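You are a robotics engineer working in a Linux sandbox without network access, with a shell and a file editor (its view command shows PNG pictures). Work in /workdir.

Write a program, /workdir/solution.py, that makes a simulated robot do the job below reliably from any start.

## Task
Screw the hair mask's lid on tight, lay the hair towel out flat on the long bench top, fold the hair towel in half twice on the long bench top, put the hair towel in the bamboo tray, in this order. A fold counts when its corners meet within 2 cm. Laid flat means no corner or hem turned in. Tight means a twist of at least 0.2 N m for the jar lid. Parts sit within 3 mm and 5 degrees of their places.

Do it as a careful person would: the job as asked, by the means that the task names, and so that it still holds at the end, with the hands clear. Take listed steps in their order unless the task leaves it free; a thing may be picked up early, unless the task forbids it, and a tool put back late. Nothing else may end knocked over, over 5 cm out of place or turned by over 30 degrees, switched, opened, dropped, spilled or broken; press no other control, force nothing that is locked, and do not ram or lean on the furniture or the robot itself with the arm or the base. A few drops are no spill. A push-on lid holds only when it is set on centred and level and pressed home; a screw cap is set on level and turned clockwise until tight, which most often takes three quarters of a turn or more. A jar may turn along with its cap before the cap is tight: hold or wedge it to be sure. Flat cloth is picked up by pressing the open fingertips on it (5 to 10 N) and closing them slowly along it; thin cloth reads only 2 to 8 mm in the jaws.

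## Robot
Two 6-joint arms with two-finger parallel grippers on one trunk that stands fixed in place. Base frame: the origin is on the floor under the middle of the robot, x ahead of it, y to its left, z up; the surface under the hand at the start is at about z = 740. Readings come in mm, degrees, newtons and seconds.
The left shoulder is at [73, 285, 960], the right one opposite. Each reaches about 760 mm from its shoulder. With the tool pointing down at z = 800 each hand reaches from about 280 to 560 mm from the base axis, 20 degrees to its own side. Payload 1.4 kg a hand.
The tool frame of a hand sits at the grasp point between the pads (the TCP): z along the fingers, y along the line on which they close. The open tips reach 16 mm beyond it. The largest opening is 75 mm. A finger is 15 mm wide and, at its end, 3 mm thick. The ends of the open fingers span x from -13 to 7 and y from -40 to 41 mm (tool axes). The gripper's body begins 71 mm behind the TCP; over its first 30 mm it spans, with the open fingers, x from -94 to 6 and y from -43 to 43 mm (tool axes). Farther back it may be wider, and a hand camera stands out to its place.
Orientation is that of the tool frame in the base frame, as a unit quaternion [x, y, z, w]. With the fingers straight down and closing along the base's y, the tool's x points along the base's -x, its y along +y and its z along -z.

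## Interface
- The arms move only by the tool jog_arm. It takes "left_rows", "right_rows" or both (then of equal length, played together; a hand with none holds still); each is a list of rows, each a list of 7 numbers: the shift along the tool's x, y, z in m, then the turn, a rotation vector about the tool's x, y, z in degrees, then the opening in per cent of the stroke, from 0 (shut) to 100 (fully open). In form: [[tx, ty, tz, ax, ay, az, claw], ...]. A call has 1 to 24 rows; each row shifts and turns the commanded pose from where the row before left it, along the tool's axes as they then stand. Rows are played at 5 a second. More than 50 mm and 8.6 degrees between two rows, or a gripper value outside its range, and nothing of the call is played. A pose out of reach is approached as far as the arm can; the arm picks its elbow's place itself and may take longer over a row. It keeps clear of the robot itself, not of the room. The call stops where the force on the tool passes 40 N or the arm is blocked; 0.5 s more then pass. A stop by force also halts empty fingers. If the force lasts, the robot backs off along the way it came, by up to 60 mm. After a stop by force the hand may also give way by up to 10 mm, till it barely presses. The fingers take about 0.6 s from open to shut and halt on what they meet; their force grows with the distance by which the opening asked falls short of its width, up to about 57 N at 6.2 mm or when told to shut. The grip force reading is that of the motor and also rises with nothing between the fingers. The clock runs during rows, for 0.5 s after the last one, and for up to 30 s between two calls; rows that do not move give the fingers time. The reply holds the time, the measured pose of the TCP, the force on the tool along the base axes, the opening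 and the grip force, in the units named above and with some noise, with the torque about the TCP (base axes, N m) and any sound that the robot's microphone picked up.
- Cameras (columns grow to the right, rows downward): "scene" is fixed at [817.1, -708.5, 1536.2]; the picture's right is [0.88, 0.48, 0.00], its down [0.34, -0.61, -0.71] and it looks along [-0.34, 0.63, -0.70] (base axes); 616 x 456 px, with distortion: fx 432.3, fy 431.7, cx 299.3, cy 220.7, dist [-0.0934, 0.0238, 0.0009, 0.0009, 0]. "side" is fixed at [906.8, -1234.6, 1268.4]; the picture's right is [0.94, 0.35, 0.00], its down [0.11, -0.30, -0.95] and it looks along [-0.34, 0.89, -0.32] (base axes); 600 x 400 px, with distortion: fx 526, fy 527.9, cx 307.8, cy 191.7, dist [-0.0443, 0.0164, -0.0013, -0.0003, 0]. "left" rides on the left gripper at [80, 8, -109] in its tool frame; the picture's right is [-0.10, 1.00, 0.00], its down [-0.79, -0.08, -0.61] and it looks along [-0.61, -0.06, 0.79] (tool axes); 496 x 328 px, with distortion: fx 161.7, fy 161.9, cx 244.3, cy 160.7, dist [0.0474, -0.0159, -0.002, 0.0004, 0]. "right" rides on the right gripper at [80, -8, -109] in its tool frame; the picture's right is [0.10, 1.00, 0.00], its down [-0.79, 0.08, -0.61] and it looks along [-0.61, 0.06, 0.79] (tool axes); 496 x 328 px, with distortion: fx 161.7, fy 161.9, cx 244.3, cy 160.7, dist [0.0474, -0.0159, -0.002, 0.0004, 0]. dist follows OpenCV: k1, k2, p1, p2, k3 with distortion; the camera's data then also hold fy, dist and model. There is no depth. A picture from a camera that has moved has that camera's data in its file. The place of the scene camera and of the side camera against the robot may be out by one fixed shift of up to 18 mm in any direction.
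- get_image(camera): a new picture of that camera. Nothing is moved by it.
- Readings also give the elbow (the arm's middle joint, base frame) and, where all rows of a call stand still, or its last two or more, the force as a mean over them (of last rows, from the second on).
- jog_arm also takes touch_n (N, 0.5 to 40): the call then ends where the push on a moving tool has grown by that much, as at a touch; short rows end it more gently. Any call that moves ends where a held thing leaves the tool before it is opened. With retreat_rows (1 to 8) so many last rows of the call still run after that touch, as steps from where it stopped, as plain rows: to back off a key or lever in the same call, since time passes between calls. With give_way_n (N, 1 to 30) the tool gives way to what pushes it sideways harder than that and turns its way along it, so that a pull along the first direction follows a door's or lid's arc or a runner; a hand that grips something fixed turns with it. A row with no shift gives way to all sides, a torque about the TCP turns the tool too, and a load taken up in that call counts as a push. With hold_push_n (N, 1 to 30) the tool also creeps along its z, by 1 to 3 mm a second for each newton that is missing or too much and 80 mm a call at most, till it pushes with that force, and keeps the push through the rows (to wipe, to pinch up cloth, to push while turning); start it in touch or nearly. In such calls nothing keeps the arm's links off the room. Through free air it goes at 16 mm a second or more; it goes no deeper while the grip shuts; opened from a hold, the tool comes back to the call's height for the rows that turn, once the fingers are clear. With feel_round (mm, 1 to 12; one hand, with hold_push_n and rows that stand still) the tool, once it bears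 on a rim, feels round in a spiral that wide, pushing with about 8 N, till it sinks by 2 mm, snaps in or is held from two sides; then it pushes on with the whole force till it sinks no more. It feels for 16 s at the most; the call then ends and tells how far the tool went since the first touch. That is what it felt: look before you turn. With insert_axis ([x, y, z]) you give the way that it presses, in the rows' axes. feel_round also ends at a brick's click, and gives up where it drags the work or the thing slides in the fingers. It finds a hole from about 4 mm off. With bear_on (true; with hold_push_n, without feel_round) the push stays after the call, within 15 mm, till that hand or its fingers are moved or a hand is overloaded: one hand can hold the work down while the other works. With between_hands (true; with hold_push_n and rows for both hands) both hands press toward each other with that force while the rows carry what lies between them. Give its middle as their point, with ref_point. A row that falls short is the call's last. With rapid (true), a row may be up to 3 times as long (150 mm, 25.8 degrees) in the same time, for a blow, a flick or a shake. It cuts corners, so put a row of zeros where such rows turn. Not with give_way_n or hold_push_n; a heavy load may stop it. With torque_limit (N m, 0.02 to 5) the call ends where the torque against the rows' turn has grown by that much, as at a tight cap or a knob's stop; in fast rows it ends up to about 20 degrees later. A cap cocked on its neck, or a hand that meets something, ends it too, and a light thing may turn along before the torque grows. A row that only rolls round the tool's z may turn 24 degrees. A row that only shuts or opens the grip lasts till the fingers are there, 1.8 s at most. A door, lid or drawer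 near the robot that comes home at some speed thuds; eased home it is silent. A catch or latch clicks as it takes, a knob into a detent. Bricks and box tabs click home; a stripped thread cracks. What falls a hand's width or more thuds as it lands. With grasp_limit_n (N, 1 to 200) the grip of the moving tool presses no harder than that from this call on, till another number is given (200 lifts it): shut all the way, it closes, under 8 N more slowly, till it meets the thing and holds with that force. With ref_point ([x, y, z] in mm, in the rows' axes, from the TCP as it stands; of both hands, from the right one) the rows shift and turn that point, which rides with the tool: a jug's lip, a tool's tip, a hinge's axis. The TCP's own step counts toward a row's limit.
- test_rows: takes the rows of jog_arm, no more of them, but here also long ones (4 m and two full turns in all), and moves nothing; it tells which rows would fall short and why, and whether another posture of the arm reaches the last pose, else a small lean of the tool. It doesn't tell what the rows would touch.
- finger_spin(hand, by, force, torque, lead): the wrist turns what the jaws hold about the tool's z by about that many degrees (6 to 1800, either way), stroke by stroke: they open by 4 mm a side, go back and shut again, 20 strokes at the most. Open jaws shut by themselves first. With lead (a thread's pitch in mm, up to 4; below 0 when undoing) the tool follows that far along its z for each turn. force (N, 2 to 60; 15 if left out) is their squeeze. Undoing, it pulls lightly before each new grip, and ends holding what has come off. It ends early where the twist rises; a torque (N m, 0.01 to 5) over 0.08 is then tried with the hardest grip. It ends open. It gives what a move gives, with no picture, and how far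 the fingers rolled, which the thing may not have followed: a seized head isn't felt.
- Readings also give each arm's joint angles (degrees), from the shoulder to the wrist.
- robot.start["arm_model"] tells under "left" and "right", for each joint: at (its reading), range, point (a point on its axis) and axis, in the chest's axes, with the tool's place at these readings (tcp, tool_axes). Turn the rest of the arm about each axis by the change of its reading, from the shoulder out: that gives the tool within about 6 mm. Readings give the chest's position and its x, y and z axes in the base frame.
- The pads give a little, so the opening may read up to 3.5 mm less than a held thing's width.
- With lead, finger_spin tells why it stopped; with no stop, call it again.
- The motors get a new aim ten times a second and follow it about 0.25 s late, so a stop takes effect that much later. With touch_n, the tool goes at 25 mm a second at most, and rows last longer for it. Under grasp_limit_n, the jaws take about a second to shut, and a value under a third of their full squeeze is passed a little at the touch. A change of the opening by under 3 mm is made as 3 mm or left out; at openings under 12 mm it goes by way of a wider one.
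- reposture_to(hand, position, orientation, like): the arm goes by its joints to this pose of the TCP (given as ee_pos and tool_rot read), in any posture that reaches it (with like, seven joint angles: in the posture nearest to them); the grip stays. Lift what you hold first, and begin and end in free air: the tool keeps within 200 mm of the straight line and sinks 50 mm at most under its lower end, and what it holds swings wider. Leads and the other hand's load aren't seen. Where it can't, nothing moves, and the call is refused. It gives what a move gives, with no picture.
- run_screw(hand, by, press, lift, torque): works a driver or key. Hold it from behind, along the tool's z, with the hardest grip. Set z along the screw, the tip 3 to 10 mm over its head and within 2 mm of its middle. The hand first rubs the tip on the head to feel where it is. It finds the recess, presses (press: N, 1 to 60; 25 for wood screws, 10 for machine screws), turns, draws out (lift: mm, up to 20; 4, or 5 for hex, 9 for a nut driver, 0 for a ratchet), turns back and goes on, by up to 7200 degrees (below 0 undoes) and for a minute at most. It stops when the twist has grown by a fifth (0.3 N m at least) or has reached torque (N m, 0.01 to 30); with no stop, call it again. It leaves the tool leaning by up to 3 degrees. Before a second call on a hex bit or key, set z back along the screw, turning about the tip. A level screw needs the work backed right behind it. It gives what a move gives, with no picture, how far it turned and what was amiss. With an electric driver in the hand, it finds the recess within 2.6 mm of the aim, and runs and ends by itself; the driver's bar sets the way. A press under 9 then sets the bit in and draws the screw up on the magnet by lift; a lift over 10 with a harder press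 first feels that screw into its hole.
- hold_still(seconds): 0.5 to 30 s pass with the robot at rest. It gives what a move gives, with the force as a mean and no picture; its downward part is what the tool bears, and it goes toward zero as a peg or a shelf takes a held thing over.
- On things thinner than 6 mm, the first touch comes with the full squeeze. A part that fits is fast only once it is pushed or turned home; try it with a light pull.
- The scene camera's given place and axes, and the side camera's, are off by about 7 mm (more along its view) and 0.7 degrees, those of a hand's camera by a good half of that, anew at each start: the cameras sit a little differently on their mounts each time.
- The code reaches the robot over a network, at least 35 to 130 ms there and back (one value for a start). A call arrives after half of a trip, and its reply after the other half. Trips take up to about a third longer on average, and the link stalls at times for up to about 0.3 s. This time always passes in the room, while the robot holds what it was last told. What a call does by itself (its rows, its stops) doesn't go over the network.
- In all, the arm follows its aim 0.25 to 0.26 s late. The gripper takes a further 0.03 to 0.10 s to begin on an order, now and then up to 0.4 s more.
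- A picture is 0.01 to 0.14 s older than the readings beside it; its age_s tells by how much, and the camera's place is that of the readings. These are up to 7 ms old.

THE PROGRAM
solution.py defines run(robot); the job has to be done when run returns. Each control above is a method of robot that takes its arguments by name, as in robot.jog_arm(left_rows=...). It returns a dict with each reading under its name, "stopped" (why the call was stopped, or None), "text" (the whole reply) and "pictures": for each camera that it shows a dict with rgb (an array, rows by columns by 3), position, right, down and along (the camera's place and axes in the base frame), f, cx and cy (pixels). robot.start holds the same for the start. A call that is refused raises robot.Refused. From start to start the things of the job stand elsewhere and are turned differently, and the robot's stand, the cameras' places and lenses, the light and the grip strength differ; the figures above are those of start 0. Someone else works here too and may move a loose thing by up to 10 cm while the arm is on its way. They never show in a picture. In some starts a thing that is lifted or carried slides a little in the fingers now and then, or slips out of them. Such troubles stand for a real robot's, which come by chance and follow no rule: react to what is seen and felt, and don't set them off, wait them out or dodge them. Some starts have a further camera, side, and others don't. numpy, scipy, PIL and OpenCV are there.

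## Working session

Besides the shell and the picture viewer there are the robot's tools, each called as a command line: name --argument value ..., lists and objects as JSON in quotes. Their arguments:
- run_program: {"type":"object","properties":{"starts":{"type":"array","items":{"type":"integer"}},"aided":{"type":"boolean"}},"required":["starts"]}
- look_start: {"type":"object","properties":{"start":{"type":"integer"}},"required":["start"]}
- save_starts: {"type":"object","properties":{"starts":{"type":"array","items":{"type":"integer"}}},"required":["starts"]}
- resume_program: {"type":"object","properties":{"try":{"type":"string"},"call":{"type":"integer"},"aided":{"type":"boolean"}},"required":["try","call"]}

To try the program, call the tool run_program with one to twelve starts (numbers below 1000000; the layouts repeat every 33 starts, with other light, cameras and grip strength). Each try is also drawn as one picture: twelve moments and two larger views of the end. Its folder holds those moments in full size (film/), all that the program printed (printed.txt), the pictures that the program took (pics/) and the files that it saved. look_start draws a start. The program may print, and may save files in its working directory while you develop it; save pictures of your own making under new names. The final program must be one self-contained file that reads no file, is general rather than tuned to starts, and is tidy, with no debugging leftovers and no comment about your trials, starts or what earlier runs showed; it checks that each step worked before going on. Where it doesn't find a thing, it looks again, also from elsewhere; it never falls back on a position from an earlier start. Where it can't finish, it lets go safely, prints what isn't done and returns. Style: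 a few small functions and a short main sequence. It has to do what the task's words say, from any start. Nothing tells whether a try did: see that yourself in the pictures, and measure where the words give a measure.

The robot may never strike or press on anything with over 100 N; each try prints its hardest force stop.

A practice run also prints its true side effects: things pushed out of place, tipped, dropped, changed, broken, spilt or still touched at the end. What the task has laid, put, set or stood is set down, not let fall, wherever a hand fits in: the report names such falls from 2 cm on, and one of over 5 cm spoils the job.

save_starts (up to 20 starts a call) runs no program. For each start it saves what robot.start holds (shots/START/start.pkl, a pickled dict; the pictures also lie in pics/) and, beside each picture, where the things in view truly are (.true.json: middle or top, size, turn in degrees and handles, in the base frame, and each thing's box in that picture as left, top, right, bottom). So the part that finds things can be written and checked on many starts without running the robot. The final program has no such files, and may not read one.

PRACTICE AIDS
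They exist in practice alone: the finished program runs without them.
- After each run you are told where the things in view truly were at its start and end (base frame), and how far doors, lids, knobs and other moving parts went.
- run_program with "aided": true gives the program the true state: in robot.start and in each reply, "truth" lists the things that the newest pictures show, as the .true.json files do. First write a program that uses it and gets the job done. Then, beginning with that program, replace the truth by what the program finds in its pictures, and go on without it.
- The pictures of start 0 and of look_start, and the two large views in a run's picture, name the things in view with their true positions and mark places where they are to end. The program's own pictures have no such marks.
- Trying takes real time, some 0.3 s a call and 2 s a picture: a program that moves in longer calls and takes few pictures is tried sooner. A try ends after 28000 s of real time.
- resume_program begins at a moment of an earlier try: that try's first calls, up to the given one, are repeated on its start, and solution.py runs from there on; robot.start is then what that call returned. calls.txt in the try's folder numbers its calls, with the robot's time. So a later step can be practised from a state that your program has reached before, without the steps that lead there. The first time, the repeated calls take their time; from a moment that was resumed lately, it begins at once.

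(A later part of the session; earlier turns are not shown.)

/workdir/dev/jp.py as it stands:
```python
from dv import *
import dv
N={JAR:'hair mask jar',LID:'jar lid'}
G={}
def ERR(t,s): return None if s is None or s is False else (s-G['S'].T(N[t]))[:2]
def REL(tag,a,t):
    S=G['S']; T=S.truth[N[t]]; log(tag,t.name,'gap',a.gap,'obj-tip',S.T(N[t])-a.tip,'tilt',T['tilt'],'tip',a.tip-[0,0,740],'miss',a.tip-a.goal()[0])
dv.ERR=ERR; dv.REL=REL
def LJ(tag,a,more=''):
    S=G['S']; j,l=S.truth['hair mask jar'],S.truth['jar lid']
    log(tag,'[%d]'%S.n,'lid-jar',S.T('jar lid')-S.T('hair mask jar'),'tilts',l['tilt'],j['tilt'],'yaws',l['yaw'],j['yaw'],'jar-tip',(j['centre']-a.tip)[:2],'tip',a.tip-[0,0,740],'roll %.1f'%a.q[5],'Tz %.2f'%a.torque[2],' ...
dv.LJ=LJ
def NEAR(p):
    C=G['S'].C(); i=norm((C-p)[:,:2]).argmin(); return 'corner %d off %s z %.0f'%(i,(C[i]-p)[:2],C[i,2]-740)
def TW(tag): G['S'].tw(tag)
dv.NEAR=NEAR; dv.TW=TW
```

```bash
cd /workdir; cat dev/src/e_towel.py; cat dev/src/f_fold.py; cat dev/tw.py; cat solution.py
```

```text
# ----------------------------------------------------------------- the towel

WIDTH, LENGTH = 262.0, 436.0
HELD = WIDTH / 2 - 9
JAWS = 44.0


def find_site(room):
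    """Where the towel can lie flat with its corners in reach: x of the shape points away."""
    centres, best = grid([450, 0], 420, 7)[35:85].reshape(-1, 3), (np.inf, None)
    things = (room.tray.outline(12)[0], 22), (room.board.outline(12)[0], 12), (room.places[JAR][None], 90)
    for yaw in range(-30, 61, 5):
        towel = Shape([0, 0], yaw, (WIDTH, LENGTH))
        margins = [towel.outside(points - centres[:, None]).min(1) - gap for points, gap in things]
        margins.append(-25 - room.bench.outside(centres[:, None] + towel.outline(4)[0]).max(1))
        cost = abs(yaw) / 3 + sum(12 * np.maximum(-margin, 0) + np.maximum(20 - margin, 0) for margin in margins)
        for arm in room.body.arms:
            near, far, wrist = ((centres + towel.point([x, 180 * arm.sign]) - arm.base)[:, :2]
                                for x in (-HELD, HELD, HELD - 170))
            cost += np.maximum(norm(far) - 520, 0) / 2 + 10 * np.maximum(norm(wrist) - 485, 0)
            cost += 4 * np.maximum(220 - near[:, 0], 0) + 4 * np.maximum(295 - norm(near), 0) + norm(wrist) / 50
        if cost.min() < best[0]:
            best = cost.min(), Shape(centres[cost.argmin()], yaw, (WIDTH, LENGTH))
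    return best[1]


def cloth(picture, points):
    """A vote that is 1 on the towel and -1 off it."""
    return np.clip((TOWEL_TINT / 2 - 0.01 - picture.tints(points)) / 0.06, -1, 1)


class Patch:
    """The towel as pictures show it from above, within a square."""

    def __init__(self, room, pictures, centre, half, height=5.0):
        self.grid = grid(centre, half, 2, height)
        self.votes = blend(pictures, self.grid, cloth, 0.002)
        blue = ((self.votes > 0) & (room.bench.outside(self.grid) < 0)).astype(np.uint8)
        blue = cv2.morphologyEx(blue, cv2.MORPH_OPEN, np.ones((2, 2), np.uint8))
        blue[:-1, :-1] = blue[1:, 1:]
        _, labels, stats, _ = cv2.connectedComponentsWithStats(blue)
        large = np.flatnonzero(stats[1:, cv2.CC_STAT_AREA] > 100) + 1
        self.mask = np.isin(labels, large)
        self.points = self.grid[self.mask]

    def tip(self, direction):
        """The point that sticks out farthest in this direction."""
        return self.points[(self.points @ direction).argmax()]

    def around(self, point, radius):
        return self.points[norm(self.points - point) < radius]

    def footing(self, yaw, direction):
        """The farthest place in this direction where open jaws across the yaw both stand on cloth."""
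        jaws = Shape([0, 0], yaw, (18, JAWS + 10)).outside(grid([0, 0], 36, 2)) < 0
        places = self.grid[cv2.filter2D(self.mask * 1.0, -1, jaws / jaws.sum()) > 0.97]
        if not len(places):
            raise Trouble('the towel is not where it was laid')
        return places[(places @ direction).argmax()]


def view(arm, point, height=130.0):
    """The pose from which the hand's camera has this point in the middle of its free view."""
    for pitch in range(0, 66, 3):
        back, _, up = turn(1, -pitch) @ [-83, 0, 125]
        ahead = back + (height + up) * np.tan(np.radians(pitch + 12))
        tip = at(point - ahead * unit(flat(point - arm.base)), height)
        if arm.reaches(tip, arm.posed(tip, pitch)):
            break
    return arm.pose(tip, pitch)


def find_end(room, arm, guess, direction):
    """A place for a pinch just inside the towel's farthest tip in this direction, or None."""
    for _ in range(5):
        arm.grip = 56
        room.body.move({arm: view(arm, guess)})
        patch = Patch(room, [room.look(arm.name)], guess, 200)
        if not len(patch.points):
            return None
        tip = patch.tip(direction)
        last, guess = guess, patch.around(tip, 50).mean(0)
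        log('end',arm.name,tip[:2],guess[:2],NEAR(tip))
        if norm(flat(guess - last)) < 20:
            return guess
    return None


def level_jaws(arm, point, yaw, drift=0):
    """The tool's axes for a pinch, with the jaws as nearly across the yaw as the arm allows."""
    for turned in sorted(range(-90, 91, 10), key=abs):
        for tilt in range(46):
            tool = leaning(yaw + turned, tilt)
            if all(arm.reaches(at(point + share * drift, height), tool) for share, height in ((0, 0), (0, 45), (1, 0))):
                return tool
    raise Trouble('the %s hand cannot reach the towel' % arm.name)


def pinch(body, places, opening, push=7.0):
    """Press the open fingertips on the cloth and close them along it. True if all hands hold it.

    Each hand has a (point, yaw, drift): the drift is its own way while it closes.
    """
    tools = {arm: level_jaws(arm, *place) for arm, place in places.items()}

    def poses(height, share=0):
        return {arm: (at(point + share * drift, height + 8 * np.sin(np.radians(tilt_of(tools[arm])))), tools[arm])
                for arm, (point, _, drift) in places.items()}

    for arm in places:
        arm.grip = opening
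    body.move({arm: [poses(height)[arm] for height in (40, 14)] for arm in places}, speed=130)
    body.settle(places, 2.5)
    body.move(poses(4), speed=25, push=push)
    body.move(poses(4, 1), push=push, opening=0, rows=8)
    body.press(places, push)
    log('pinch',[(a.name,a.gap,round(tilt_of(a.tool))) for a in places])
    return all(arm.gap > 1.5 for arm in places)


def release(body, drifts, opening):
    """Open the fingers while they press lightly, which spreads the pinched cloth, and rise."""
    body.press(drifts, 3)
    body.move({arm: arm.shifted(drift) for arm, drift in drifts.items()}, push=3, opening=opening, rows=6)
    body.move({arm: arm.shifted(55 * UP) for arm in drifts}, speed=140)


def grab_end(room, arm, guess, direction):
    """Pinch the towel at its farthest tip in this direction. Returns the place."""
    for attempt in range(3):
        guess = find_end(room, arm, guess, direction)
        if guess is None:
            break
        point = guess - 8 * attempt * direction
        if pinch(room.body, {arm: (point, bearing(point - arm.base), np.zeros(3))}, 52 + 8 * attempt):
            return point
        release(room.body, {arm: np.zeros(3)}, 52)
    raise Trouble('the towel could not be pinched')


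def lay_tail(room, arm, site):
    """Let the towel hang from one hand, then draw it down so that its lowest corner trails.

    Returns the tip of that corner, as the other hand sees it.
    """
    body, other = room.body, room.body.other(arm)
    x = site.centre[0] - 20
    y = arm.sign * max(arm.sign * site.centre[1] - 160, 300 - np.sqrt(650 ** 2 - (x - 60) ** 2))
    start = arm.goal()[0]
    rise = [arm.pose(at(start, 200), 25), arm.pose(at((start + at([x, y], 0)) / 2, 470), 70)]
    body.move({arm: rise + [arm.pose(at([x, y], 530), 75)]}, smooth=True, speed=240)
    TW('hang')
    body.move({arm: [arm.pose(at([x, y + arm.sign * along], height), pitch)
                     for along, height, pitch in ((40, 480, 65), (280, 250, 40), (520, 65, 15))]}, smooth=True)
    TW('tail')
    middle = at([x, y + 80 * arm.sign], 0)
    body.move({other: view(other, middle, 220)})
    return Patch(room, [room.look(other.name)], middle, 300).tip(heading(90 * other.sign))


def facing(arm, point, yaw, tilt=0):
    """The hand with its jaws across this yaw; near the bench both fingertips are at one height."""
    if point[2] < BENCH_Z + 60:
        return arm.pose(point, tilt, yaw=yaw)
    return arm.pose(point, tilt, np.clip(wrap(yaw - bearing(point - arm.base)), -100, 100))


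def both(body, site, half, *stops):
    """Routes for hands that hold a line 2 * half long across the site: stops are (x, height, tilt)."""
    return {arm: [facing(arm, at(site.point([x, half * arm.sign]), height), site.yaw, tilt)
                  for x, height, tilt in stops] for arm in body.arms}


def stretch(body, site, stop):
    """Lift the cloth and draw the hands apart till it is taut. Returns half their distance."""
    half = norm(flat(body.left.tip - body.right.tip)) / 2 - 10
    body.move({arm: [arm.shifted(40 * UP)] + route for arm, route in both(body, site, half, stop).items()}, smooth=True)
    while half < 260:
        half += 12
        body.move(both(body, site, half, stop), speed=60)
        taut = norm(body.left.tip - body.right.tip) / 2
        log('   stretch',half,taut,[a.gap for a in body.arms])
        if half - taut > 10:
            break
    return taut


def hold_diagonal(room, site):
    """Get two opposite corners into the hands: the lowest point of a hanging towel is a corner."""
    body = room.body
    way = unit(flat(body.left.base - room.heap.centre))
    tip = room.heap.centre + 120 * way
    for hanging in range(5):
        holder = min(body.arms, key=lambda arm: norm(tip - arm.base))
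        taker = body.other(holder)
        body.move({taker: parked(taker)})
        grab_end(room, holder, tip - 30 * way, way)
        tip, way = lay_tail(room, holder, site), heading(90 * taker.sign)
        log('tip',tip[:2],NEAR(tip),'apart %.0f'%norm(flat(tip - holder.tip)))
        if hanging and norm(flat(tip - holder.tip)) > 400:
            grab_end(room, taker, tip - 30 * way, way)
            return
        body.set_grip({holder: 56}, 3)
        body.move({holder: holder.shifted(80 * UP)})
    raise Trouble('the towel does not hang open')


def lay_flaps(body, site):
    """Stretch the diagonal and lay it down, with the two other corners trailing outward."""
    half = stretch(body, site, (100, 290, 35))
    TW('diagonal')
    body.move(both(body, site, half, (140, 215, 30), (-10, 80, 15), (-108, 14, 5)), smooth=True, speed=160)
    release(body, {arm: np.zeros(3) for arm in body.arms}, 52)
    TW('flaps')


def hem_signs(picture, points):
    """Where a hem shows that runs along the second index: as an outline, or as a thin shadow."""
    def beside(plane, steps):
        return np.roll(plane, steps, 0), np.roll(plane, -steps, 0)

    rgb = picture.colours(picture.pixels(points))
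    on, light = (cv2.blur(np.nan_to_num(plane).astype(np.float32), (15, 1))
                 for plane in (cloth(picture, points), np.log(rgb.sum(-1) + 10)))
    inner, outer = beside(on, 4)
    shadow = (np.minimum(*beside(light, 3)) - light) / 0.03 - 0.4
    return np.clip(np.where(outer > 0.5, shadow, -outer), 0, 1) * (inner > 0.5)


def find_hem(pictures, site, side):
    """The long hem that lies on top and faces this side (1 is far), and how much of it shows."""
    lattice, best = grid([0, 0], 330, 2)[70:-70, :, :2] * [side, 1], (-1, None)
    for turned in range(-44, 45, 4):
        points = Shape(site.centre, site.yaw + turned, height=6).point(lattice)
        signs = np.max([hem_signs(picture, points) for picture in pictures], 0)
        near = cv2.blur(cv2.dilate(signs, np.ones((9, 1))), (1, 5))
        score = cv2.blur(near, (int(LENGTH / 2), 1), borderType=cv2.BORDER_CONSTANT)
        if score.max() > best[0]:
            best = score.max(), Shape(points.reshape(-1, 3)[score.argmax()], site.yaw + turned)
    return best


def lay_edge(body, site, side):
    """Brush the hanging towel's free edge onto the bench and draw the held edge to this side."""
    half = stretch(body, site, (-150 * side, 300, 5))
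    TW('edge')
    stops = (-150, 262, 5), (-140, 225, 5), (-45, 125, 5), (65, 40, 5), (HELD, 9, 5)
    body.move(both(body, site, half, *[(side * x, height, tilt) for x, height, tilt in stops]), smooth=True, speed=160)
    TW('laid')
    release(body, {arm: site.axes[:, 1] * arm.sign * 22 for arm in body.arms}, 44)
    TW('released')


def boxed(points, yaw):
    """The smallest rectangle round the points, with its yaw as near to this one as can be."""
    centre, size, turned = cv2.minAreaRect(points[:, :2].astype(np.float32))
    quarters = round((yaw - turned) / 90)
    return Shape(centre, turned + 90 * quarters, size[::-1] if quarters % 2 else size)


class Sheet:
    """The towel as it lies, seen from above each of its corners."""

    def __init__(self, room, expected, first=1):
        body, pictures = room.body, {}
        for side in first, -first:
            body.move({arm: view(arm, expected.point([side, arm.sign] * expected.size / 2 * [0.65, 0.8]), 170)
                       for arm in body.arms})
            pictures.update({(side, arm.sign): room.look(arm.name) for arm in body.arms})
        self.pictures = list(pictures.values())
        whole = Patch(room, self.pictures, expected.centre, 380)
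        self.box = boxed(whole.points, expected.yaw)
        missing = cv2.distanceTransform(1 - whole.mask.astype(np.uint8), cv2.DIST_L2, 5) * 2
        self.dent = missing[self.box.outside(whole.grid) < 0].max()
        self.blunt = {}
        for key, picture in pictures.items():
            corner = self.box.point(key * self.box.size / 2)
            self.blunt[key] = square_corner(room, picture, corner, self.box.yaw, key)[1]
        self.flat = self.dent < 19 and max(self.blunt.values()) < 10 and all(self.box.size > [WIDTH - 8, LENGTH - 18])
        log('sheet',self.flat,self.box.centre[:2],'%.1f'%self.box.yaw,self.box.size,'dent %.0f'%self.dent,{k:round(v) for k,v in self.blunt.items()})


def square_corner(room, picture, guess, yaw, key):
    """Where the hems meet at the corner key = (far or near, left or right), and how much of its tip is missing."""
    patch = Patch(room, [picture], guess, 160, 4)
    if not len(patch.points):
        raise Trouble('the towel is not where it was laid')
    near = patch.around(patch.tip(turn(2, yaw)[:, :2] @ key), 100)
    box = boxed(near, yaw)
    corner = box.point(key * (box.size + 2) / 2)
    return corner, norm((near - corner)[:, :2]).min()


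def hem_ends(room, hem, side):
    """For each hand, the place for a pinch at its end of the hem, as seen from right above."""
    body, frame = room.body, hem.axes * [side, 1]
    places = {arm: hem.centre + frame @ [-9, (LENGTH / 2 - 27) * arm.sign] for arm in body.arms}
    for _ in range(3):
        body.move({arm: view(arm, places[arm], 120) for arm in body.arms})
        last, places = places, {
            arm: Patch(room, [room.look(arm.name)], places[arm], 130).footing(hem.yaw, frame @ [0.7, arm.sign])
            for arm in body.arms}
        for arm in body.arms: log('hem end',arm.name,places[arm][:2],NEAR(places[arm]))
        if max(norm(flat(places[arm] - last[arm])) for arm in body.arms) < 25:
            break
    return places


def inward(arm, hem):
    """The way a hand goes while it closes, so that its inner finger stands still."""
    return -JAWS / 2 * arm.sign * hem.axes[:, 1]


def take_hem(room, hem, side):
    """Grip both ends of a long hem. True if both hands hold."""
    places = hem_ends(room, hem, side)
    return pinch(room.body, {arm: (place, hem.yaw, inward(arm, hem)) for arm, place in places.items()}, JAWS)


def spread(room, site):
    """Lift the towel by its top hem and lay it out again, from either side in turn, till it is flat."""
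    body = room.body
    for side in (1, -1) * 3:
        sheet = Sheet(room, site, -side)
        if sheet.flat:
            return sheet
        score, hem = find_hem(sheet.pictures, site, side)
        log('hem %.2f'%score,hem.yaw-site.yaw)
        if score < 0.6:
            return None
        if take_hem(room, hem, side):
            lay_edge(body, site, side)
        else:
            release(body, {arm: -inward(arm, hem) for arm in body.arms}, JAWS)
    return None


# ------------------------------------------------------------------- folding

def arc(start, end, rest):
    """Points of the way on which a hem is carried over to its place, where it ends at this height."""
    reach = norm(flat(end - start))
    return [at(start + share * (end - start), rest + rise * reach)
            for share, rise in ((0.03, 0.05), (0.17, 0.17), (0.5, 0.38), (0.85, 0.15), (1, 0))]


def fold_long(room, box):
    """Fold the far long hem onto the near one."""
    body = room.body
    near, far = (Shape(box.point([side * WIDTH / 2, 0]), box.yaw) for side in (-1, 1))
    goals = hem_ends(room, near, -1)
    if not take_hem(room, far, 1):
        raise Trouble('the far hem could not be pinched')
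    TW('pinched')
    body.move({arm: [arm.pose(point, round(tilt_of(arm.tool)), yaw=box.yaw) for point in arc(arm.goal()[0], goals[arm] + inward(arm, near), 14)]
               for arm in body.arms}, speed=110, smooth=True)
    body.settle(body.arms)
    TW('over')
    release(body, {arm: -inward(arm, near) for arm in body.arms}, JAWS)
    TW('folded')
from jp import *
import copy
def P(*x): return np.array(x,float)
def boot(robot,fresh=False):
    """Room, from a cached survey where there is one"""
    S=Spy(robot); G['S']=S
    f='/workdir/dev/cache/%d.pkl'%startno()
    if not S.start.get('pictures') or 'left' not in S.start['pictures'] or 'right' not in S.start['pictures'] or 'left_ee_pos' not in S.start:
        r=S.hold_still(seconds=0.5); S.start=dict(r,pictures={c:S.get_image(camera=c)['pictures'][c] for c in ('scene','left','right')})
    room=Room(S)
    if os.path.exists(f) and not fresh:
        D=pickle.load(open(f,'rb'))
        for a in room.body.arms: a.offset=D['off'][a.name]
        room.body.update(room.body.reply)
        for a in room.body.arms: a.rest()
        for n,c in room.cameras.items(): c.error,c.wood,c.light=D['cam'][n]
        for k in('bench','tray','board','heap'): setattr(room,k,Shape(*D[k]))
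    else:
        room.survey(); save(room)
    return S,room,room.body
def save(room):
    D=dict(off={a.name:a.offset for a in room.body.arms},cam={n:(c.error,c.wood,c.light) for n,c in room.cameras.items()})
    for k in('bench','tray','board','heap'): s=getattr(room,k); D[k]=(s.centre,s.yaw,s.size,s.height)
    pickle.dump(D,open('/workdir/dev/cache/%d.pkl'%startno(),'wb'))
def pic(S,*cams): return [S.get_image(camera=c)['pictures'][c] for c in cams]
def ends(S):
    """corners as far-left, far-right, near-left, near-right of a roughly flat towel"""
    C=S.C(); pairs=sorted([(0,3),(1,2)],key=lambda p:-C[list(p),0].sum())
    return [k for p in pairs for k in sorted(p,key=lambda k:-C[k,1])]
def tpinch(b,T,opening=37,push=7,rows=8,h=50):
    """T: arm->(point,tool)"""
    for a in T: a.grip=opening
    b.move({a:(at(p,h),R) for a,(p,R) in T.items()})
    b.move({a:(p+UP*(8*np.sin(np.radians(tilt_of(R)))+5),R) for a,(p,R) in T.items()},speed=100)
    b.settle(list(T))
    b.set_grip({a:opening for a in T},2,push); b.set_grip({a:0 for a in T},rows,push)
def guard(job):
    def run(robot):
        try: job(*boot(robot))
        except Exception:
            import traceback; log('ERROR',*[l.strip()[-90:] for l in traceback.format_exc().split('\n') if 'File' in l or ': ' in l][-4:])
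    return run
def runno(): return int(os.getcwd().split('/')[-1].split('_')[0])
def cbox(S,yaw):
    C=S.C(); return boxed(C,yaw)
def pairs(S,box,tag):
    """long-fold corner offsets in the box's frame: top minus bottom"""
    C=S.C(); out=[]
    for i,j in ((0,1),(2,3)):
        lo,hi=sorted((i,j),key=lambda k:C[k,2]); out.append('%s z%.0f'%(((C[hi]-C[lo])@box.axes).round(),C[hi,2]-740))
    t=S.truth['hair towel']; log(tag,'[%d]'%S.n,*out,'open',t['lies_open'],'top',t['top_z']-740)
def side_places(room,box,v):
    """pinch places on the short hems, v from the middle, by each hand's own picture"""
    b=room.body; out={}
    b.move({a:view(a,box.point([0,200*a.sign]),200) for a in b.arms})
    for a in b.arms:
        pt=Patch(room,[room.look(a.name)],box.point([0,200*a.sign]),200,4)
        L=(pt.points-box.centre)@box.axes; end=L[:,1]*a.sign; m=end>np.percentile(end,99)-60
        lo,hi=L[m,0].min(),L[m,0].max(); mid=(lo+hi)/2; u=end[abs(L[:,0]-mid-v)<10].max()
        C=(G['S'].C()-box.centre)@box.axes; C=C[C[:,1]*a.sign>0]
        log('side',a.name,'%.0f %.0f u %.0f'%(lo,hi,u),'true',np.sort(C[:,0]).round(),C[:,1].round())
        out[a]=box.point([mid+v,(u-27)*a.sign])
    return out
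import sys; sys.path.insert(0,'/workdir/dev')
from tw import *
@guard
def run(S,room,b):
    box=cbox(S,15); pl=side_places(room,box,30)
    pinch(b,{a:(pl[a],box.yaw,inward(a,box)) for a in b.arms},JAWS)
    half=norm(flat(b.left.goal()[0]-b.right.goal()[0]))/2
    b.move(both(b,box,half,(35,60,5),(80,185,5)),smooth=True,speed=120); S.tw('up'); pic(S,'left','right')
    b.move(both(b,box,half,(70,150,5),(0,80,5),(-55,24,5),(-100,18,5)),smooth=True,speed=100); b.settle(b.arms); pairs(S,box,'over'); pic(S,'left','right')
    b.move({a:a.shifted(-5*UP) for a in b.arms})
    release(b,{a:-inward(a,box) for a in b.arms},JAWS); pairs(S,box,'open')
    b.move({a:view(a,box.point([-60,170*a.sign]),140) for a in b.arms}); pic(S,'left','right'); pairs(S,box,'end'); S.tw('end')
```

```bash
cd /workdir; cat dev/src/b_sight.py dev/src/c_room.py
```

```text
# ------------------------------------------------------------------- cameras

class Camera:
    """A camera, fixed in the room or riding on an arm, with the error found in its mount."""

    def __init__(self, name, data, arm=None):
        self.name, self.arm, self.error = name, arm, np.zeros(6)
        self.place, self.axes = given_pose(data)
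        if arm:
            tcp, tool = arm.read_pose
            self.place, self.axes = tool.T @ (self.place - tcp) - TIP, tool.T @ self.axes

    def adapt(self, pictures, bench):
        """Learn how warm and how bright the bench top looks to this camera."""
        points = grid(bench.centre, 800, 12).reshape(-1, 3)
        points = points[bench.outside(points) < 0]
        seen = np.concatenate([p.colours(p.pixels(points)) for p in pictures if p.camera is self])
        seen = seen[warmth(seen) > 0.05]
        self.wood, self.light = np.median(warmth(seen)), np.percentile(seen.sum(-1), 70)


def given_pose(data):
    return np.array(data['position']), np.array([data['right'], data['down'], data['along']]).T


def warmth(rgb):
    """Above 0 for wood, about 0 for grey, well below 0 for the towel."""
    return (rgb[..., 0] - rgb[..., 2]) / (rgb.sum(-1) + 15)


class Picture:
    def __init__(self, camera, data):
        self.camera = camera
        self.rgb = cv2.GaussianBlur(np.asarray(data['rgb'], np.float32), (0, 0), 0.6)
        self.focal = np.array([data['f'], data.get('fy', data['f'])])
        self.middle = np.array([data['cx'], data['cy']])
        self.dist = np.array(data.get('dist', np.zeros(5)), float)
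        if camera.arm:
            place, axes = given_pose(data)
            tool = axes @ camera.axes.T
            self.read_tip = place - tool @ camera.place
            self.q = inverse(camera.arm.base, self.read_tip, tool)
        self.locate()

    def locate(self):
        camera, arm = self.camera, self.camera.arm
        self.tip, self.tool = chain(arm.base, self.q + arm.offset)[2:] if arm else (0, np.eye(3))
        self.place = self.tip + self.tool @ (camera.place + camera.error[:3])
        self.axes = self.tool @ camera.axes @ rotation(camera.error[3:])

    def distorted(self, xy):
        k1, k2, p1, p2 = self.dist[:4]
        square = (xy ** 2).sum(-1, keepdims=True)
        return (xy * (1 + k1 * square + k2 * square ** 2) + [p2, p1] * (square + 2 * xy ** 2)
                + 2 * np.array([p1, p2]) * xy.prod(-1, keepdims=True))

    def pixels(self, points):
        """Where points show; those out of view come far outside the picture."""
        local = (points - self.place) @ self.axes
        xy = local[..., :2] / np.maximum(local[..., 2:], 0.1 * norm(local)[..., None])
        inside = norm(xy)[..., None] < 1.85
        return np.where(inside, self.distorted(xy) * self.focal, -1e4) + self.middle

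    def local_rays(self, pixels):
        xy = seen = (pixels - self.middle) / self.focal
        for _ in range(6):
            xy = xy + seen - self.distorted(xy)
        return unit(np.concatenate([xy, np.ones_like(xy[..., :1])], -1))

    def rays(self, pixels):
        return self.local_rays(pixels) @ self.axes.T

    def colours(self, pixels):
        """The colours at these pixels, NaN outside the picture."""
        rows, columns = pixels[..., 1], pixels[..., 0]
        return np.stack([map_coordinates(plane, [rows, columns], order=1, cval=np.nan)
                         for plane in self.rgb.transpose(2, 0, 1)], -1)

    def tint(self, rgb):
        """Warmth beyond that of the bench top; NaN where the dark robot is in the way."""
        tint, light = warmth(rgb) - self.camera.wood, rgb.sum(-1) / self.camera.light
        hidden = (light < 0.15) | ((light < 0.5) & (abs(tint - GREY_TINT) < 0.065))
        return np.where(hidden, np.nan, tint)

    def tints(self, points):
        return self.tint(self.colours(self.pixels(points)))

    def sharpness(self, points):
        """Pixels for each square millimetre of a level surface at these points."""
        way = self.place - points
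        return self.focal[0] ** 2 * abs(way[..., 2]) / norm(way) ** 3

    def edges(self, pixels, normal, feature, reach):
        """Near each pixel, where the feature falls most steeply along the normal, and how far."""
        steps = np.arange(-reach - 1.5, reach + 1.6, 0.5)
        line = pixels[:, None] + steps[:, None] * normal[:, None]
        along = normal[:, None, ::-1] * [1, -1]
        profile = feature(sum(self.colours(line + k * along) for k in (-1, 0, 1)) / 3)
        fall = np.nan_to_num(profile[:, :-4] - profile[:, 4:])
        best = fall[:, 1:-1].argmax(1)
        before, peak, after = (fall[np.arange(len(best)), best + k] for k in range(3))
        shift = steps[best + 3] + (after - before) / np.maximum(8 * peak - 4 * (before + after), 1e-9)
        clear = (np.maximum(before, after) <= peak) & (np.minimum(before, after) > 0)
        return pixels + shift[:, None] * normal, np.where(clear, peak, 0)

    def normals(self, points, outward):
        """In the picture, the outward direction of a level edge through each point."""
        pixels = self.pixels(points)
        normal = unit(self.pixels(points + np.cross(UP, outward)) - pixels)[:, ::-1] * [1, -1]
        return normal * np.sign((normal * (self.pixels(points + outward) - pixels)).sum(1))[:, None]


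# ------------------------------------------------------------ finding things

BENCH_SIZE, TRAY_SIZE, BOARD_SIZE = (810.0, 1400.0), (330.0, 220.0), (170.0, 80.0)
TRAY_HEIGHT, BOARD_HEIGHT = 30.0, 8.0
GREY_TINT, TRAY_TINT, TOWEL_TINT = -0.115, 0.08, -0.29


def grid(centre, half, step, height=0.0):
    """Points of a square on a level; the first index runs along x and the second along y."""
    steps = np.arange(-(half // step), half // step + 1) * step
    return at(centre, height) + np.stack(np.meshgrid(steps, steps, [0], indexing='ij'), -1)[:, :, 0]


class Shape:
    """A level rectangle whose first side runs along its yaw; with a radius it grows round."""

    def __init__(self, centre, yaw=0.0, size=(0, 0), height=0.0, radius=0.0):
        self.centre, self.yaw, self.size = at(centre, height), yaw, np.array(size, float)
        self.height, self.radius, self.axes = height, radius, turn(2, yaw)[:, :2]

    def point(self, local):
        return self.centre + np.asarray(local) @ self.axes.T

    def outside(self, points):
        """How far points lie outside it; below 0 inside."""
        beyond = abs((points - self.centre) @ self.axes) - self.size / 2
        return norm(np.maximum(beyond, 0)) + np.minimum(beyond.max(-1), 0) - self.radius

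    def outline(self, count):
        """So many points along each side, and the outward direction at each."""
        shares = np.linspace(-1, 1, count + 2)[1:-1, None]
        sides = np.array([[1, 0], [0, 1], [-1, 0], [0, -1]])
        points = np.concatenate([side + shares * side[::-1] for side in sides]) * self.size / 2
        return self.point(points), np.repeat(sides, count, 0) @ self.axes.T


def blend(pictures, points, vote, doubt=0.03):
    """The pictures' votes for these points, weighed by sharpness; 0 where none sees them."""
    votes = np.array([vote(picture, points) for picture in pictures])
    weights = np.array([p.sharpness(points) for p in pictures]) * ~np.isnan(votes)
    return (np.nansum(votes * weights, 0) / (weights.sum(0) + doubt)).astype(np.float32)


def match(votes, points, band, size=(0, 0), radius=0.0, allowed=True):
    """The shape with the most votes just inside its outline and the fewest just outside."""
    step, height = points[1, 0, 0] - points[0, 0, 0], points[0, 0, 2] - BENCH_Z
    around = grid([0, 0], norm(np.array(size)) / 2 + radius + band, step)
    best = -np.inf, None
    for yaw in range(-90, 90, 2) if size[0] else [0]:
        outside = Shape([0, 0], yaw, size, radius=radius).outside(around)
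        inner, outer = (np.clip(k * outside / step, 0, 1) * (abs(outside) < band) for k in (-1, 1))
        kernel = (inner / inner.sum() - outer / outer.sum()).astype(np.float32)
        score = cv2.filter2D(votes, -1, kernel, borderType=cv2.BORDER_CONSTANT) * allowed
        if score.max() > best[0]:
            best = score.max(), Shape(points.reshape(-1, 3)[score.argmax()], yaw, size, height, radius)
    return best


def like(tint):
    """A vote that is 1 for this tint, and -1 for the bench top and for what is far from both."""
    return lambda picture, points: np.clip(1.4 - 3 * abs(picture.tints(points) / tint - 1), -1, 1)


def find_bench(pictures):
    def wooden(picture, points):
        seen = picture.colours(picture.pixels(points))
        return np.where(seen.sum(-1) > 150, np.clip(warmth(seen) / 0.05 - 1.3, -1, 1), np.nan)

    points = grid([400, 100], 1600, 16)
    return match(blend(pictures, points, wooden, 0.003), points, 80, BENCH_SIZE)[1]


def find_tray(pictures, bench):
    points = grid(bench.centre, 780, 5, 0.6 * TRAY_HEIGHT)
    on_bench = bench.outside(points)
    votes = blend(pictures, points, like(TRAY_TINT))
    score, tray = match(votes, points, 30, TRAY_SIZE, allowed=on_bench < -80)
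    return Shape(tray.centre, tray.yaw, TRAY_SIZE, TRAY_HEIGHT) if score > 0.5 else None


def find_board(pictures, bench, tray):
    """The board has the bench's colour, but it is paler and has sharp edges."""
    def paler(picture, points):
        seen = picture.colours(picture.pixels(points))
        wood = (abs(picture.tint(seen)) < 0.04).astype(np.float32)
        light = np.log(np.nan_to_num(seen.sum(-1)) + 1) * wood
        around = cv2.blur(light, (9, 9)) / (cv2.blur(wood, (9, 9)) + 1e-6)
        return np.where(wood > 0, np.clip((light - around) / 0.07, -1, 1), np.nan)

    points = grid([350, 0], 720, 3, BOARD_HEIGHT)
    votes = blend([picture for picture in pictures if picture.camera.arm], points, paler)
    votes *= (bench.outside(points) < -15) & (tray.outside(points) > 30)
    score, board = match(votes, points, 9, BOARD_SIZE)
    return board if score > 0.4 else None


class Round:
    """A round thing: its tint and the rings (radius, height) that make its outline."""

    def __init__(self, name, tint, width, rings):
        self.name, self.tint, self.width, self.rings = name, tint, width, rings
        self.top_radius, self.height = rings[0]

    def search(self, pictures, near, half, allowed):
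        """Its rough place within a square, or None."""
        points = grid(near, half, 3, self.height + 2)
        votes = blend(pictures, points, like(self.tint))
        score, shape = match(votes, points, 12, radius=self.top_radius, allowed=allowed(points))
        return at(shape.centre, 0) if score > 0.6 else None

    def measure(self, picture, foot):
        """The middle of its foot by its outline in one picture, or None."""
        circle = np.array([heading(angle) for angle in range(0, 360, 5)])
        normal, sign = circle[::2, :2], np.sign(self.tint)
        rings = np.concatenate([radius * circle + height * UP for radius, height in self.rings])
        for reach in (9, 5, 3):
            outline = rings[(picture.pixels(foot + rings) @ normal.T).argmax(0)]
            pixels, fall = picture.edges(picture.pixels(foot + outline), normal,
                                         lambda rgb: sign * picture.tint(rgb), reach)
            inner = picture.tint(picture.colours(pixels - 2.5 * normal))
            outer = picture.tint(picture.colours(pixels + 2.5 * normal))
            good = (fall > 0.015) & (abs(inner / self.tint - 1) < 0.6) & (abs(outer) < 0.045)
            if good.sum() < 14:
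                return None

            def misfit(shift):
                seen = picture.pixels(foot + flat(shift) + outline)
                return ((seen - pixels) * normal).sum(1)[good]

            foot = foot + flat(least_squares(misfit, [0, 0], loss='soft_l1').x)
        return foot


JAR = Round('jar', -0.07, 56, [(25, 56), (28, 44), (28, 40)])
LID = Round('lid', 0.12, 58, [(29, 14), (29, 0)])


# --------------------------------------------------------------- calibration

# How far the joints (degrees), a camera's mount (mm, degrees) and the fingertips (mm) may be out.
ARM_DOUBT = np.array([1.5, 2.0, 2.0, 3.0, 3.0, 3.0, 2.5, 2.5, 2.5, 0.3, 0.3, 0.3])
TIP_DOUBT = 4.0
PLAY = 0.35


def bench_edges(picture, bench, reach):
    """Rays (camera axes) to the edges of the bench top, with each one's place on the outline."""
    points, outward = bench.outline(70)
    normal = picture.normals(points, outward)
    pixels, fall = picture.edges(picture.pixels(points), normal, warmth, reach)
    inner, outer = (picture.colours(pixels + k * normal) for k in (-3, 3))
    good = ((fall > 0.02) & (warmth(inner) > 0.07) & (warmth(outer) < 0.6 * warmth(inner))
            & (warmth(outer) > -0.1) & (outer.sum(-1) > 0.5 * inner.sum(-1))
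            & (((points - picture.place) * outward).sum(1) > 0))
    return np.flatnonzero(good), picture.local_rays(pixels[good])


def edge_misfit(picture, points, outward, rays, slack):
    """How far the rays miss the edges, less what the play in the joints explains."""
    planes = unit(np.cross(points - picture.place, np.cross(UP, outward))) @ picture.axes
    miss = (planes * rays).sum(1) * picture.focal[0]
    weight = 1 / np.sqrt(1 + abs(miss) / slack)
    lever = np.cross(rays, planes) * weight[:, None] * picture.focal[0] * np.radians(PLAY)
    play = np.linalg.solve(lever.T @ lever + np.eye(3), lever.T @ (weight * miss))
    return np.r_[weight * miss - lever @ play, play, (picture.tip - picture.read_tip) / TIP_DOUBT]


def calibrate(pictures, rough):
    """Fit the bench, the joints' offsets and the hand cameras' mounts to the bench's edges."""
    cameras = list(dict.fromkeys(picture.camera for picture in pictures))

    def assume(x):
        for camera, errors in zip(cameras, x[3:].reshape(-1, 12) * ARM_DOUBT):
            camera.arm.offset, camera.error = errors[:6], errors[6:]
        for picture in pictures:
            picture.locate()
        return Shape(rough.centre[:2] + 10 * x[:2], rough.yaw + x[2], BENCH_SIZE)

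    def misfit(x):
        points, outward = assume(x).outline(70)
        return np.concatenate([x[3:], x[:3] / 5] + [
            edge_misfit(picture, points[index], outward[index], rays, reach / 4)
            for picture, (index, rays) in zip(pictures, found)])

    x = np.zeros(3 + 12 * len(cameras))
    for reach in (24, 24, 14, 14, 7, 7, 4, 4, 4):
        bench = assume(x)
        found = [bench_edges(picture, bench, reach) for picture in pictures]
        misses = misfit(x)
        slopes = [(misfit(x + step) - misses) / 0.01 for step in 0.01 * np.eye(len(x))]
        x = x - np.linalg.lstsq(np.transpose(slopes), misses, rcond=None)[0]
    return assume(x)


# ------------------------------------------------------------------ the room

# Places (x, y to the arm's own side, height) with pitch and roll from which a hand views the bench.
VIEWS = [(300, 310, 215, 0, 0), (430, 330, 200, 3, 0), (400, 430, 170, 0, 75),
         (430, 170, 170, 0, -75), (600, 160, 130, 45, 0), (400, 160, 220, 6, 20),
         (560, 330, 300, 60, -40)]


class Room:
    """The robot and what it has found out about its bench."""

    def __init__(self, robot):
        self.robot, self.body = robot, Body(robot)
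        self.cameras = {name: Camera(name, data, getattr(self.body, name, None))
                        for name, data in robot.start['pictures'].items()}
        self.places = {}

    def look(self, name):
        return Picture(self.cameras[name], self.robot.get_image(camera=name)['pictures'][name])

    def tour(self, views):
        """Pictures of both hands from these views, and of the room's cameras."""
        pictures = []
        for x, y, height, pitch, roll in views:
            self.body.move({arm: arm.pose(at([x, y * arm.sign], height), pitch, roll * arm.sign)
                            for arm in self.body.arms}, speed=240)
            pictures += [self.look(arm.name) for arm in self.body.arms]
        return pictures + [self.look(name) for name, camera in self.cameras.items() if not camera.arm]

    def survey(self):
        """Calibrate the arms and find the things on the bench."""
        pictures = [Picture(self.cameras[name], data) for name, data in self.robot.start['pictures'].items()]
        pictures += self.tour(VIEWS)
        self.bench = calibrate([p for p in pictures if p.camera.arm], find_bench(pictures))
        self.body.update(self.body.reply)
        for arm in self.body.arms:
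            arm.aim = arm.aim + arm.offset
        for camera in self.cameras.values():
            camera.adapt(pictures, self.bench)
        self.take_stock(pictures)

    def take_stock(self, pictures):
        self.tray = find_tray(pictures, self.bench)
        self.board = find_board(pictures, self.bench, self.tray)
        self.heap = find_heap(pictures, self.bench)
        for thing in JAR, LID:
            self.places[thing] = thing.search(pictures, self.bench.centre, 780, self.is_open)

    def is_open(self, points):
        return (self.bench.outside(points) < 0) & (self.tray.outside(points) > 0)

    def support(self, point, radius):
        """The height at which a round thing rests there: on the board, partly on it, or off it."""
        return BOARD_HEIGHT * np.clip(0.6 - self.board.outside(point) / radius * 0.6, 0, 1)

    def clearance(self, points, but=None):
        """The distance from these points to the nearest thing that stands on the bench."""
        things = [Shape(place, radius=thing.width / 2) for thing, place in self.places.items() if thing is not but]
        return np.min([shape.outside(points) for shape in things + [self.tray, self.heap]], 0)

    def free_spot(self, arm, wish, thing, room=75, least_x=230):
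        """The clear, flat spot nearest to the wish where this hand can stand upright."""
        points = grid(arm.base, 420, 10).reshape(-1, 3)
        free = np.min([self.clearance(points, thing), self.board.outside(points) + 10,
                       20 - self.bench.outside(points)], 0)
        reach = abs(norm(points[:, :2] - arm.base[:2]) - 355)
        cost = norm(points - at(wish, 0)) + 20 * np.maximum(room - free, 0) + 1e4 * ((reach > 50) | (points[:, 0] < least_x))
        return points[cost.argmin()]


def parked(arm):
    return arm.pose(at([370, 450 * arm.sign], 220), 30)


def find_heap(pictures, bench):
    points = grid(bench.centre, 780, 5, 10)
    blue = blend(pictures, points, like(TOWEL_TINT)) * (bench.outside(points) < 0) > 0
    count, labels, stats, _ = cv2.connectedComponentsWithStats(blue.astype(np.uint8))
    inside = points[labels == 1 + stats[1:, cv2.CC_STAT_AREA].argmax()]
    centre, size, yaw = cv2.minAreaRect(inside[:, :2].astype(np.float32))
    return Shape(centre, yaw, size)
```

```bash
cd /workdir; cat dev/dv.py dev/jp.py dev/lg.sh dev/mp.py dev/ms.py; ls runs; ls runs/029_start13 | head -30
```

```text
"""development harness: loads src pieces, logs to a file, keeps truth"""
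import glob,os,sys,time,pickle
for _f in sorted(glob.glob('/workdir/dev/src/*.py')):
    exec(compile(open(_f).read(),_f,'exec'))
np.set_printoptions(precision=1,suppress=True,linewidth=220)
def startno(): return int(os.getcwd().split('start')[-1].split('_')[0])
_log=[None]
def log(*a):
    if _log[0] is None: _log[0]=open('log.txt','a')
    print(*a,file=_log[0],flush=True)
class Spy:
    def __init__(s,robot):
        s.r=robot; s.start=robot.start; s.Refused=robot.Refused; s.truth={}; s.n=0; s.last=0; s.t=0; s.note(robot.start); s.t0=time.time()
    def note(s,r):
        if 'time_s' not in r and 'pictures' not in r: return r
        for t in r.get('truth') or []: s.truth[t['name']]=t
        s.t=r.get('time_s',s.t)
        if r.get('stopped'): log('   STOP',s.n,r['stopped'][:80])
        for line in (r.get('text') or '').split('\n'):
            m=re.search(r'(\w+) hand out of reach[^(]*\((.*?);',line)
            if m and (m.group(1),m.group(2)[6:])!=getattr(s,'last',0): log('   SHORT',s.n,*m.groups())
            if m: s.last=(m.group(1),m.group(2)[6:])
        for k in r:
            if 'sound' in k or 'short' in k or 'heard' in k: log('   NOTE',s.n,k,r[k])
        return r
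    def __getattr__(s,k):
        def f(**a):
            s.n+=1; return s.note(getattr(s.r,k)(**a))
        return f
    def T(s,n): return np.array(s.truth[n]['centre'])
    def C(s): return np.array(s.truth['hair towel']['own_corners'])
    def tw(s,tag=''):
        t=s.truth['hair towel']; log('%s [%d t%.0f r%.0f]'%(tag,s.n,s.t,time.time()-s.t0),'towel',' '.join('(%d,%d,%d)'%(c[0],c[1],c[2]-740) for c in t['own_corners']),t['lies_open'],'top',t['top_z']-740)
from dv import *
import dv
N={JAR:'hair mask jar',LID:'jar lid'}
G={}
def ERR(t,s): return None if s is None or s is False else (s-G['S'].T(N[t]))[:2]
def REL(tag,a,t):
    S=G['S']; T=S.truth[N[t]]; log(tag,t.name,'gap',a.gap,'obj-tip',S.T(N[t])-a.tip,'tilt',T['tilt'],'tip',a.tip-[0,0,740],'miss',a.tip-a.goal()[0])
dv.ERR=ERR; dv.REL=REL
def LJ(tag,a,more=''):
    S=G['S']; j,l=S.truth['hair mask jar'],S.truth['jar lid']
    log(tag,'[%d]'%S.n,'lid-jar',S.T('jar lid')-S.T('hair mask jar'),'tilts',l['tilt'],j['tilt'],'yaws',l['yaw'],j['yaw'],'jar-tip',(j['centre']-a.tip)[:2],'tip',a.tip-[0,0,740],'roll %.1f'%a.q[5],'Tz %.2f'%a.torque[2],'gap',a.gap,more)
dv.LJ=LJ
def NEAR(p):
    C=G['S'].C(); i=norm((C-p)[:,:2]).argmin(); return 'corner %d off %s z %.0f'%(i,(C[i]-p)[:2],C[i,2]-740)
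def TW(tag): G['S'].tw(tag)
dv.NEAR=NEAR; dv.TW=TW
#!/bin/bash
# lg.sh RUN [grep pattern]
for d in /workdir/runs/$(printf %03d $1)_*; do echo "== ${d##*_}"; grep -E "${2:-.}" $d/log.txt | cut -c1-${3:-200}; done
import sys,glob,cv2,numpy as np
# mp.py RUNDIR width cols pattern [slice] [crop x0,y0,x1,y1]
run,w,k,pat=sys.argv[1],int(sys.argv[2]),int(sys.argv[3]),sys.argv[4]
fs=sorted(f for d in glob.glob('/workdir/runs/'+run) for p in pat.split(',') for f in glob.glob(d+'/pics/*'+p+'.png'))
if len(sys.argv)>5: fs=eval('fs[%s]'%sys.argv[5]) if ':' in sys.argv[5] else [fs[int(i)] for i in sys.argv[5].split(',')]
T=[]
for f in fs:
    im=cv2.imread(f); im=np.clip(im*max(1,min(2.0,200/np.percentile(im,97))),0,255).astype(np.uint8)
    if len(sys.argv)>6: a,b,c,d=map(int,sys.argv[6].split(',')); im=im[b:d,a:c]
    h=T[0].shape[0] if T else w*im.shape[0]//im.shape[1]
    im=cv2.resize(im,(w,h),interpolation=cv2.INTER_AREA); cv2.putText(im,f.split('start')[-1].replace('/pics/',' ')[:-4],(4,12),0,0.4,(0,255,255),1); T.append(im)
while len(T)%k: T.append(T[0]*0)
cv2.imwrite('/tmp/a.png',np.vstack([np.hstack(T[i:i+k]) for i in range(0,len(T),k)]))
import sys,glob,cv2,numpy as np
sys.path.insert(0,'/workdir')
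# ms.py run width pat:idx ... ; one row per start, chosen pictures
rows=[];w=int(sys.argv[2])
for run in sorted(glob.glob('/workdir/runs/%03d_*'%int(sys.argv[1]))):
    row=[]
    for spec in sys.argv[3:]:
        pat,i=spec.split(':'); fs=sorted(glob.glob(run+'/pics/*'+pat+'.png') if '/' not in pat else glob.glob(run+'/'+pat))
        c=np.zeros((w*2//3,w,3),np.uint8)
        if -len(fs)<=int(i)<len(fs):
            im=cv2.imread(fs[int(i)]); g=min(2.0,200/np.percentile(im,97)); im=np.clip(im*max(g,1),0,255).astype(np.uint8)
            s=min(w/im.shape[1],c.shape[0]/im.shape[0]); im=cv2.resize(im,None,fx=s,fy=s,interpolation=cv2.INTER_AREA); c[:im.shape[0],:im.shape[1]]=im[:c.shape[0],:w]
            cv2.putText(c,run.split('start')[-1]+' '+fs[int(i)].split('/')[-1][:-4],(4,14),0,0.45,(0,255,255),1)
        row.append(c)
    rows.append(np.hstack(row))
if len(sys.argv)==4:
    k=1600//w
    while len(rows)%k: rows.append(rows[0]*0)
    rows=[np.hstack(rows[i:i+k]) for i in range(0,len(rows),k)]
cv2.imwrite('/tmp/a.png',np.vstack(rows))
003_start0
004_start0
005_start0
006_start0
006_start11
006_start18
006_start3
007_start11
007_start22
007_start3
008_start16
008_start2
009_start11
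009_start24
009_start29
009_start3
010_start0
010_start1
010_start21
010_start5
011_start0
011_start21
011_start23
011_start24
011_start5
011_start7
012_start1
012_start19
012_start24
012_start28
013_start1
013_start15
013_start24
013_start28
014_start1
014_start15
014_start24
014_start28
015_start1
016_start10
016_start14
016_start17
016_start2
016_start20
016_start26
016_start6
016_start7
017_start10
017_start20
017_start6
017_start7
018_start10
018_start20
018_start6
018_start7
019_start0
019_start10
019_start13
019_start22
019_start28
019_start9
020_start10
020_start22
020_start28
020_start9
021_start0
022_start10
022_start22
022_start24
022_start28
023_start1
024_start1
025_start13
025_start15
025_start5
025_start7
026_start13
026_start14
026_start15
026_start5
027_start1
027_start13
027_start14
027_start15
027_start5
027_start7
028_start13
028_start14
028_start15
028_start5
029_start13
029_start16
029_start23
029_start24
029_start28
030_start13
031_start13
calls.txt
film
film.png
log.txt
pics
printed.txt
solution.py
```

```bash
cd /workdir; cat dev/ld.py dev/t_site.py; cat runs/029_start13/log.txt | tail -12 | cut -c1-220; cat runs/031_start13/log.txt | cut -c1-220
```

```text
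"""offline: a Room with the cached calibration, and the pictures of a run"""
import sys; sys.path.insert(0,'/workdir/dev')
from dv import *; import dv,json
from PIL import Image
dv.log=lambda *a:print(*a)
dv.TW=dv.NEAR=lambda *a:''
def room_of(start,cache=None):
    class R: pass
    r=R(); r.start=pickle.load(open('/workdir/shots/%d/start.pkl'%start,'rb')) if os.path.exists('/workdir/shots/%d'%start) else pickle.load(open('/workdir/shots/0/start.pkl','rb'))
    room=Room(r); D=pickle.load(open(cache or '/workdir/dev/cache/%d.pkl'%start,'rb'))
    for a in room.body.arms: a.offset=D['off'][a.name]
    for n,c in room.cameras.items():
        if n in D['cam']: c.error,c.wood,c.light=D['cam'][n]
    for k in('bench','tray','board','heap'): setattr(room,k,Shape(*D[k]))
    room.places[JAR]=np.array([250,-560,740.])
    return room
def load(room,f):
    d=json.load(open(f[:-4]+'.json')); d['rgb']=np.array(Image.open(f).convert('RGB'))
    return Picture(room.cameras[f[:-4].split('_')[-1]],d)
def files(run,start,pat): return sorted(glob.glob('/workdir/runs/%03d_start%d/pics/*%s.png'%(run,start,pat)))
def ortho(p,centre,half,step=1.5,h=5):
    g=grid(centre,half,step,h); return np.nan_to_num(p.colours(p.pixels(g)))[::-1,::-1]
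def sheet(ims,k,f='/tmp/a.png'):
    ims=[np.clip(i,0,255).astype(np.uint8) for i in ims]; ims=[np.dstack([i]*3) if i.ndim==2 else i for i in ims]
    while len(ims)%k: ims.append(ims[0]*0)
    Image.fromarray(np.vstack([np.hstack(ims[i:i+k]) for i in range(0,len(ims),k)])).save(f)
import sys; sys.path.insert(0,'/workdir/dev')
from dv import *; import json
class B: arms=[Arm('left'),Arm('right')]
def rooms():
  for s in range(33):
    T={}
    for k in (s,s+33):
      for f in glob.glob('/workdir/shots/%d/**/*.true.json'%k,recursive=True):
        for t in (lambda d:d if isinstance(d,list) else d['things'])(json.load(open(f))): T[t['name']]=t
    if 'bamboo tray' not in T: continue
    r=Room.__new__(Room); r.body=B
    r.bench=Shape(T['long bench top']['top'],T['long bench top']['yaw']+90,BENCH_SIZE)
    r.tray=Shape(T['bamboo tray']['centre'],T['bamboo tray']['yaw']+90,TRAY_SIZE); r.board=Shape(T['jar board']['centre'],T['jar board']['yaw'],BOARD_SIZE)
    c=np.array(T['hair towel']['corners'])[:,:2]; ce,sz,yw=cv2.minAreaRect(c.astype(np.float32)); r.heap=Shape(ce,yw,sz); r.places={}
    r.places[JAR]=r.free_spot(B.arms[1],[180,-600],JAR,55)
    yield s,r
if __name__=='__main__':
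  for s,r in rooms():
    S=find_site(r); hem=S.outline(11)[0]
    print(s,S.centre[:2],S.yaw,'tray %.0f board %.0f jar %.0f'%(r.tray.outside(hem).min(),r.board.outside(hem).min(),norm(hem-r.places[JAR]).min()),r.places[JAR][:2],'far',np.array([norm((S.point([116,195*a.sign])-a.base)[:2]) for a in B.arms]).round(),'near',np.array([norm((S.point([-116,195*a.sign])-a.base)[:2]) for a in B.arms]).round())
sheet True [ 543.7 -128.8] 15.9 [280.1 440.5] dent 18 {(1, 1): 6, (1, -1): 7, (-1, 1): 5, (-1, -1): 9}
FLAT 82 True
hem end left [374.   25.5] corner 0 off [-3.  31.5] z 3
hem end right [ 480.7 -337.9] corner 3 off [  0.3 -27.1] z 3
hem end left [618.7  82.3] corner 1 off [ 7.3 32.7] z 3
hem end right [ 719.4 -279.1] corner 2 off [  6.6 -23.9] z 8
pinch [('left', 7.2, 31), ('right', 5.7, 39)]
pinched [96 t143 r452] towel (373,57,3) (628,90,3) (717,-280,3) (481,-366,3) 0.95 top 16.0
over [101 t152 r468] towel (364,55,3) (396,30,14) (496,-303,9) (479,-368,3) 0.41 top 39.0
folded [104 t155 r475] towel (358,46,3) (378,44,25) (501,-351,15) (478,-375,3) 0.42 top 38.0
FOLD1 104
end [107 t158 r479] towel (358,46,3) (378,44,24) (501,-351,15) (478,-375,3) 0.42 top 37.0
side left -143 125 u 207 true [-131.  131.] [218. 212.]
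side right -114 135 u 218 true [-128.  125.] [-218. -218.]
pinch [('left', 5.4, 11), ('right', 6.0, 20)]
up [13 t143 r45] towel (533,87,68) (610,90,99) (737,-289,156) (665,-304,59) 0.43 top 204.0
over [18] [-24.   9.] z11 [35. -3.] z25 open 0.42 top 31.0
open [24] [ 32. -10.] z3 [39. -6.] z13 open 0.43 top 30.0
end [27] [ 32. -10.] z3 [39. -6.] z13 open 0.43 top 30.0
end [27 t157 r103] towel (482,72,3) (516,70,3) (572,-346,13) (533,-350,3) 0.43 top 30.0
```

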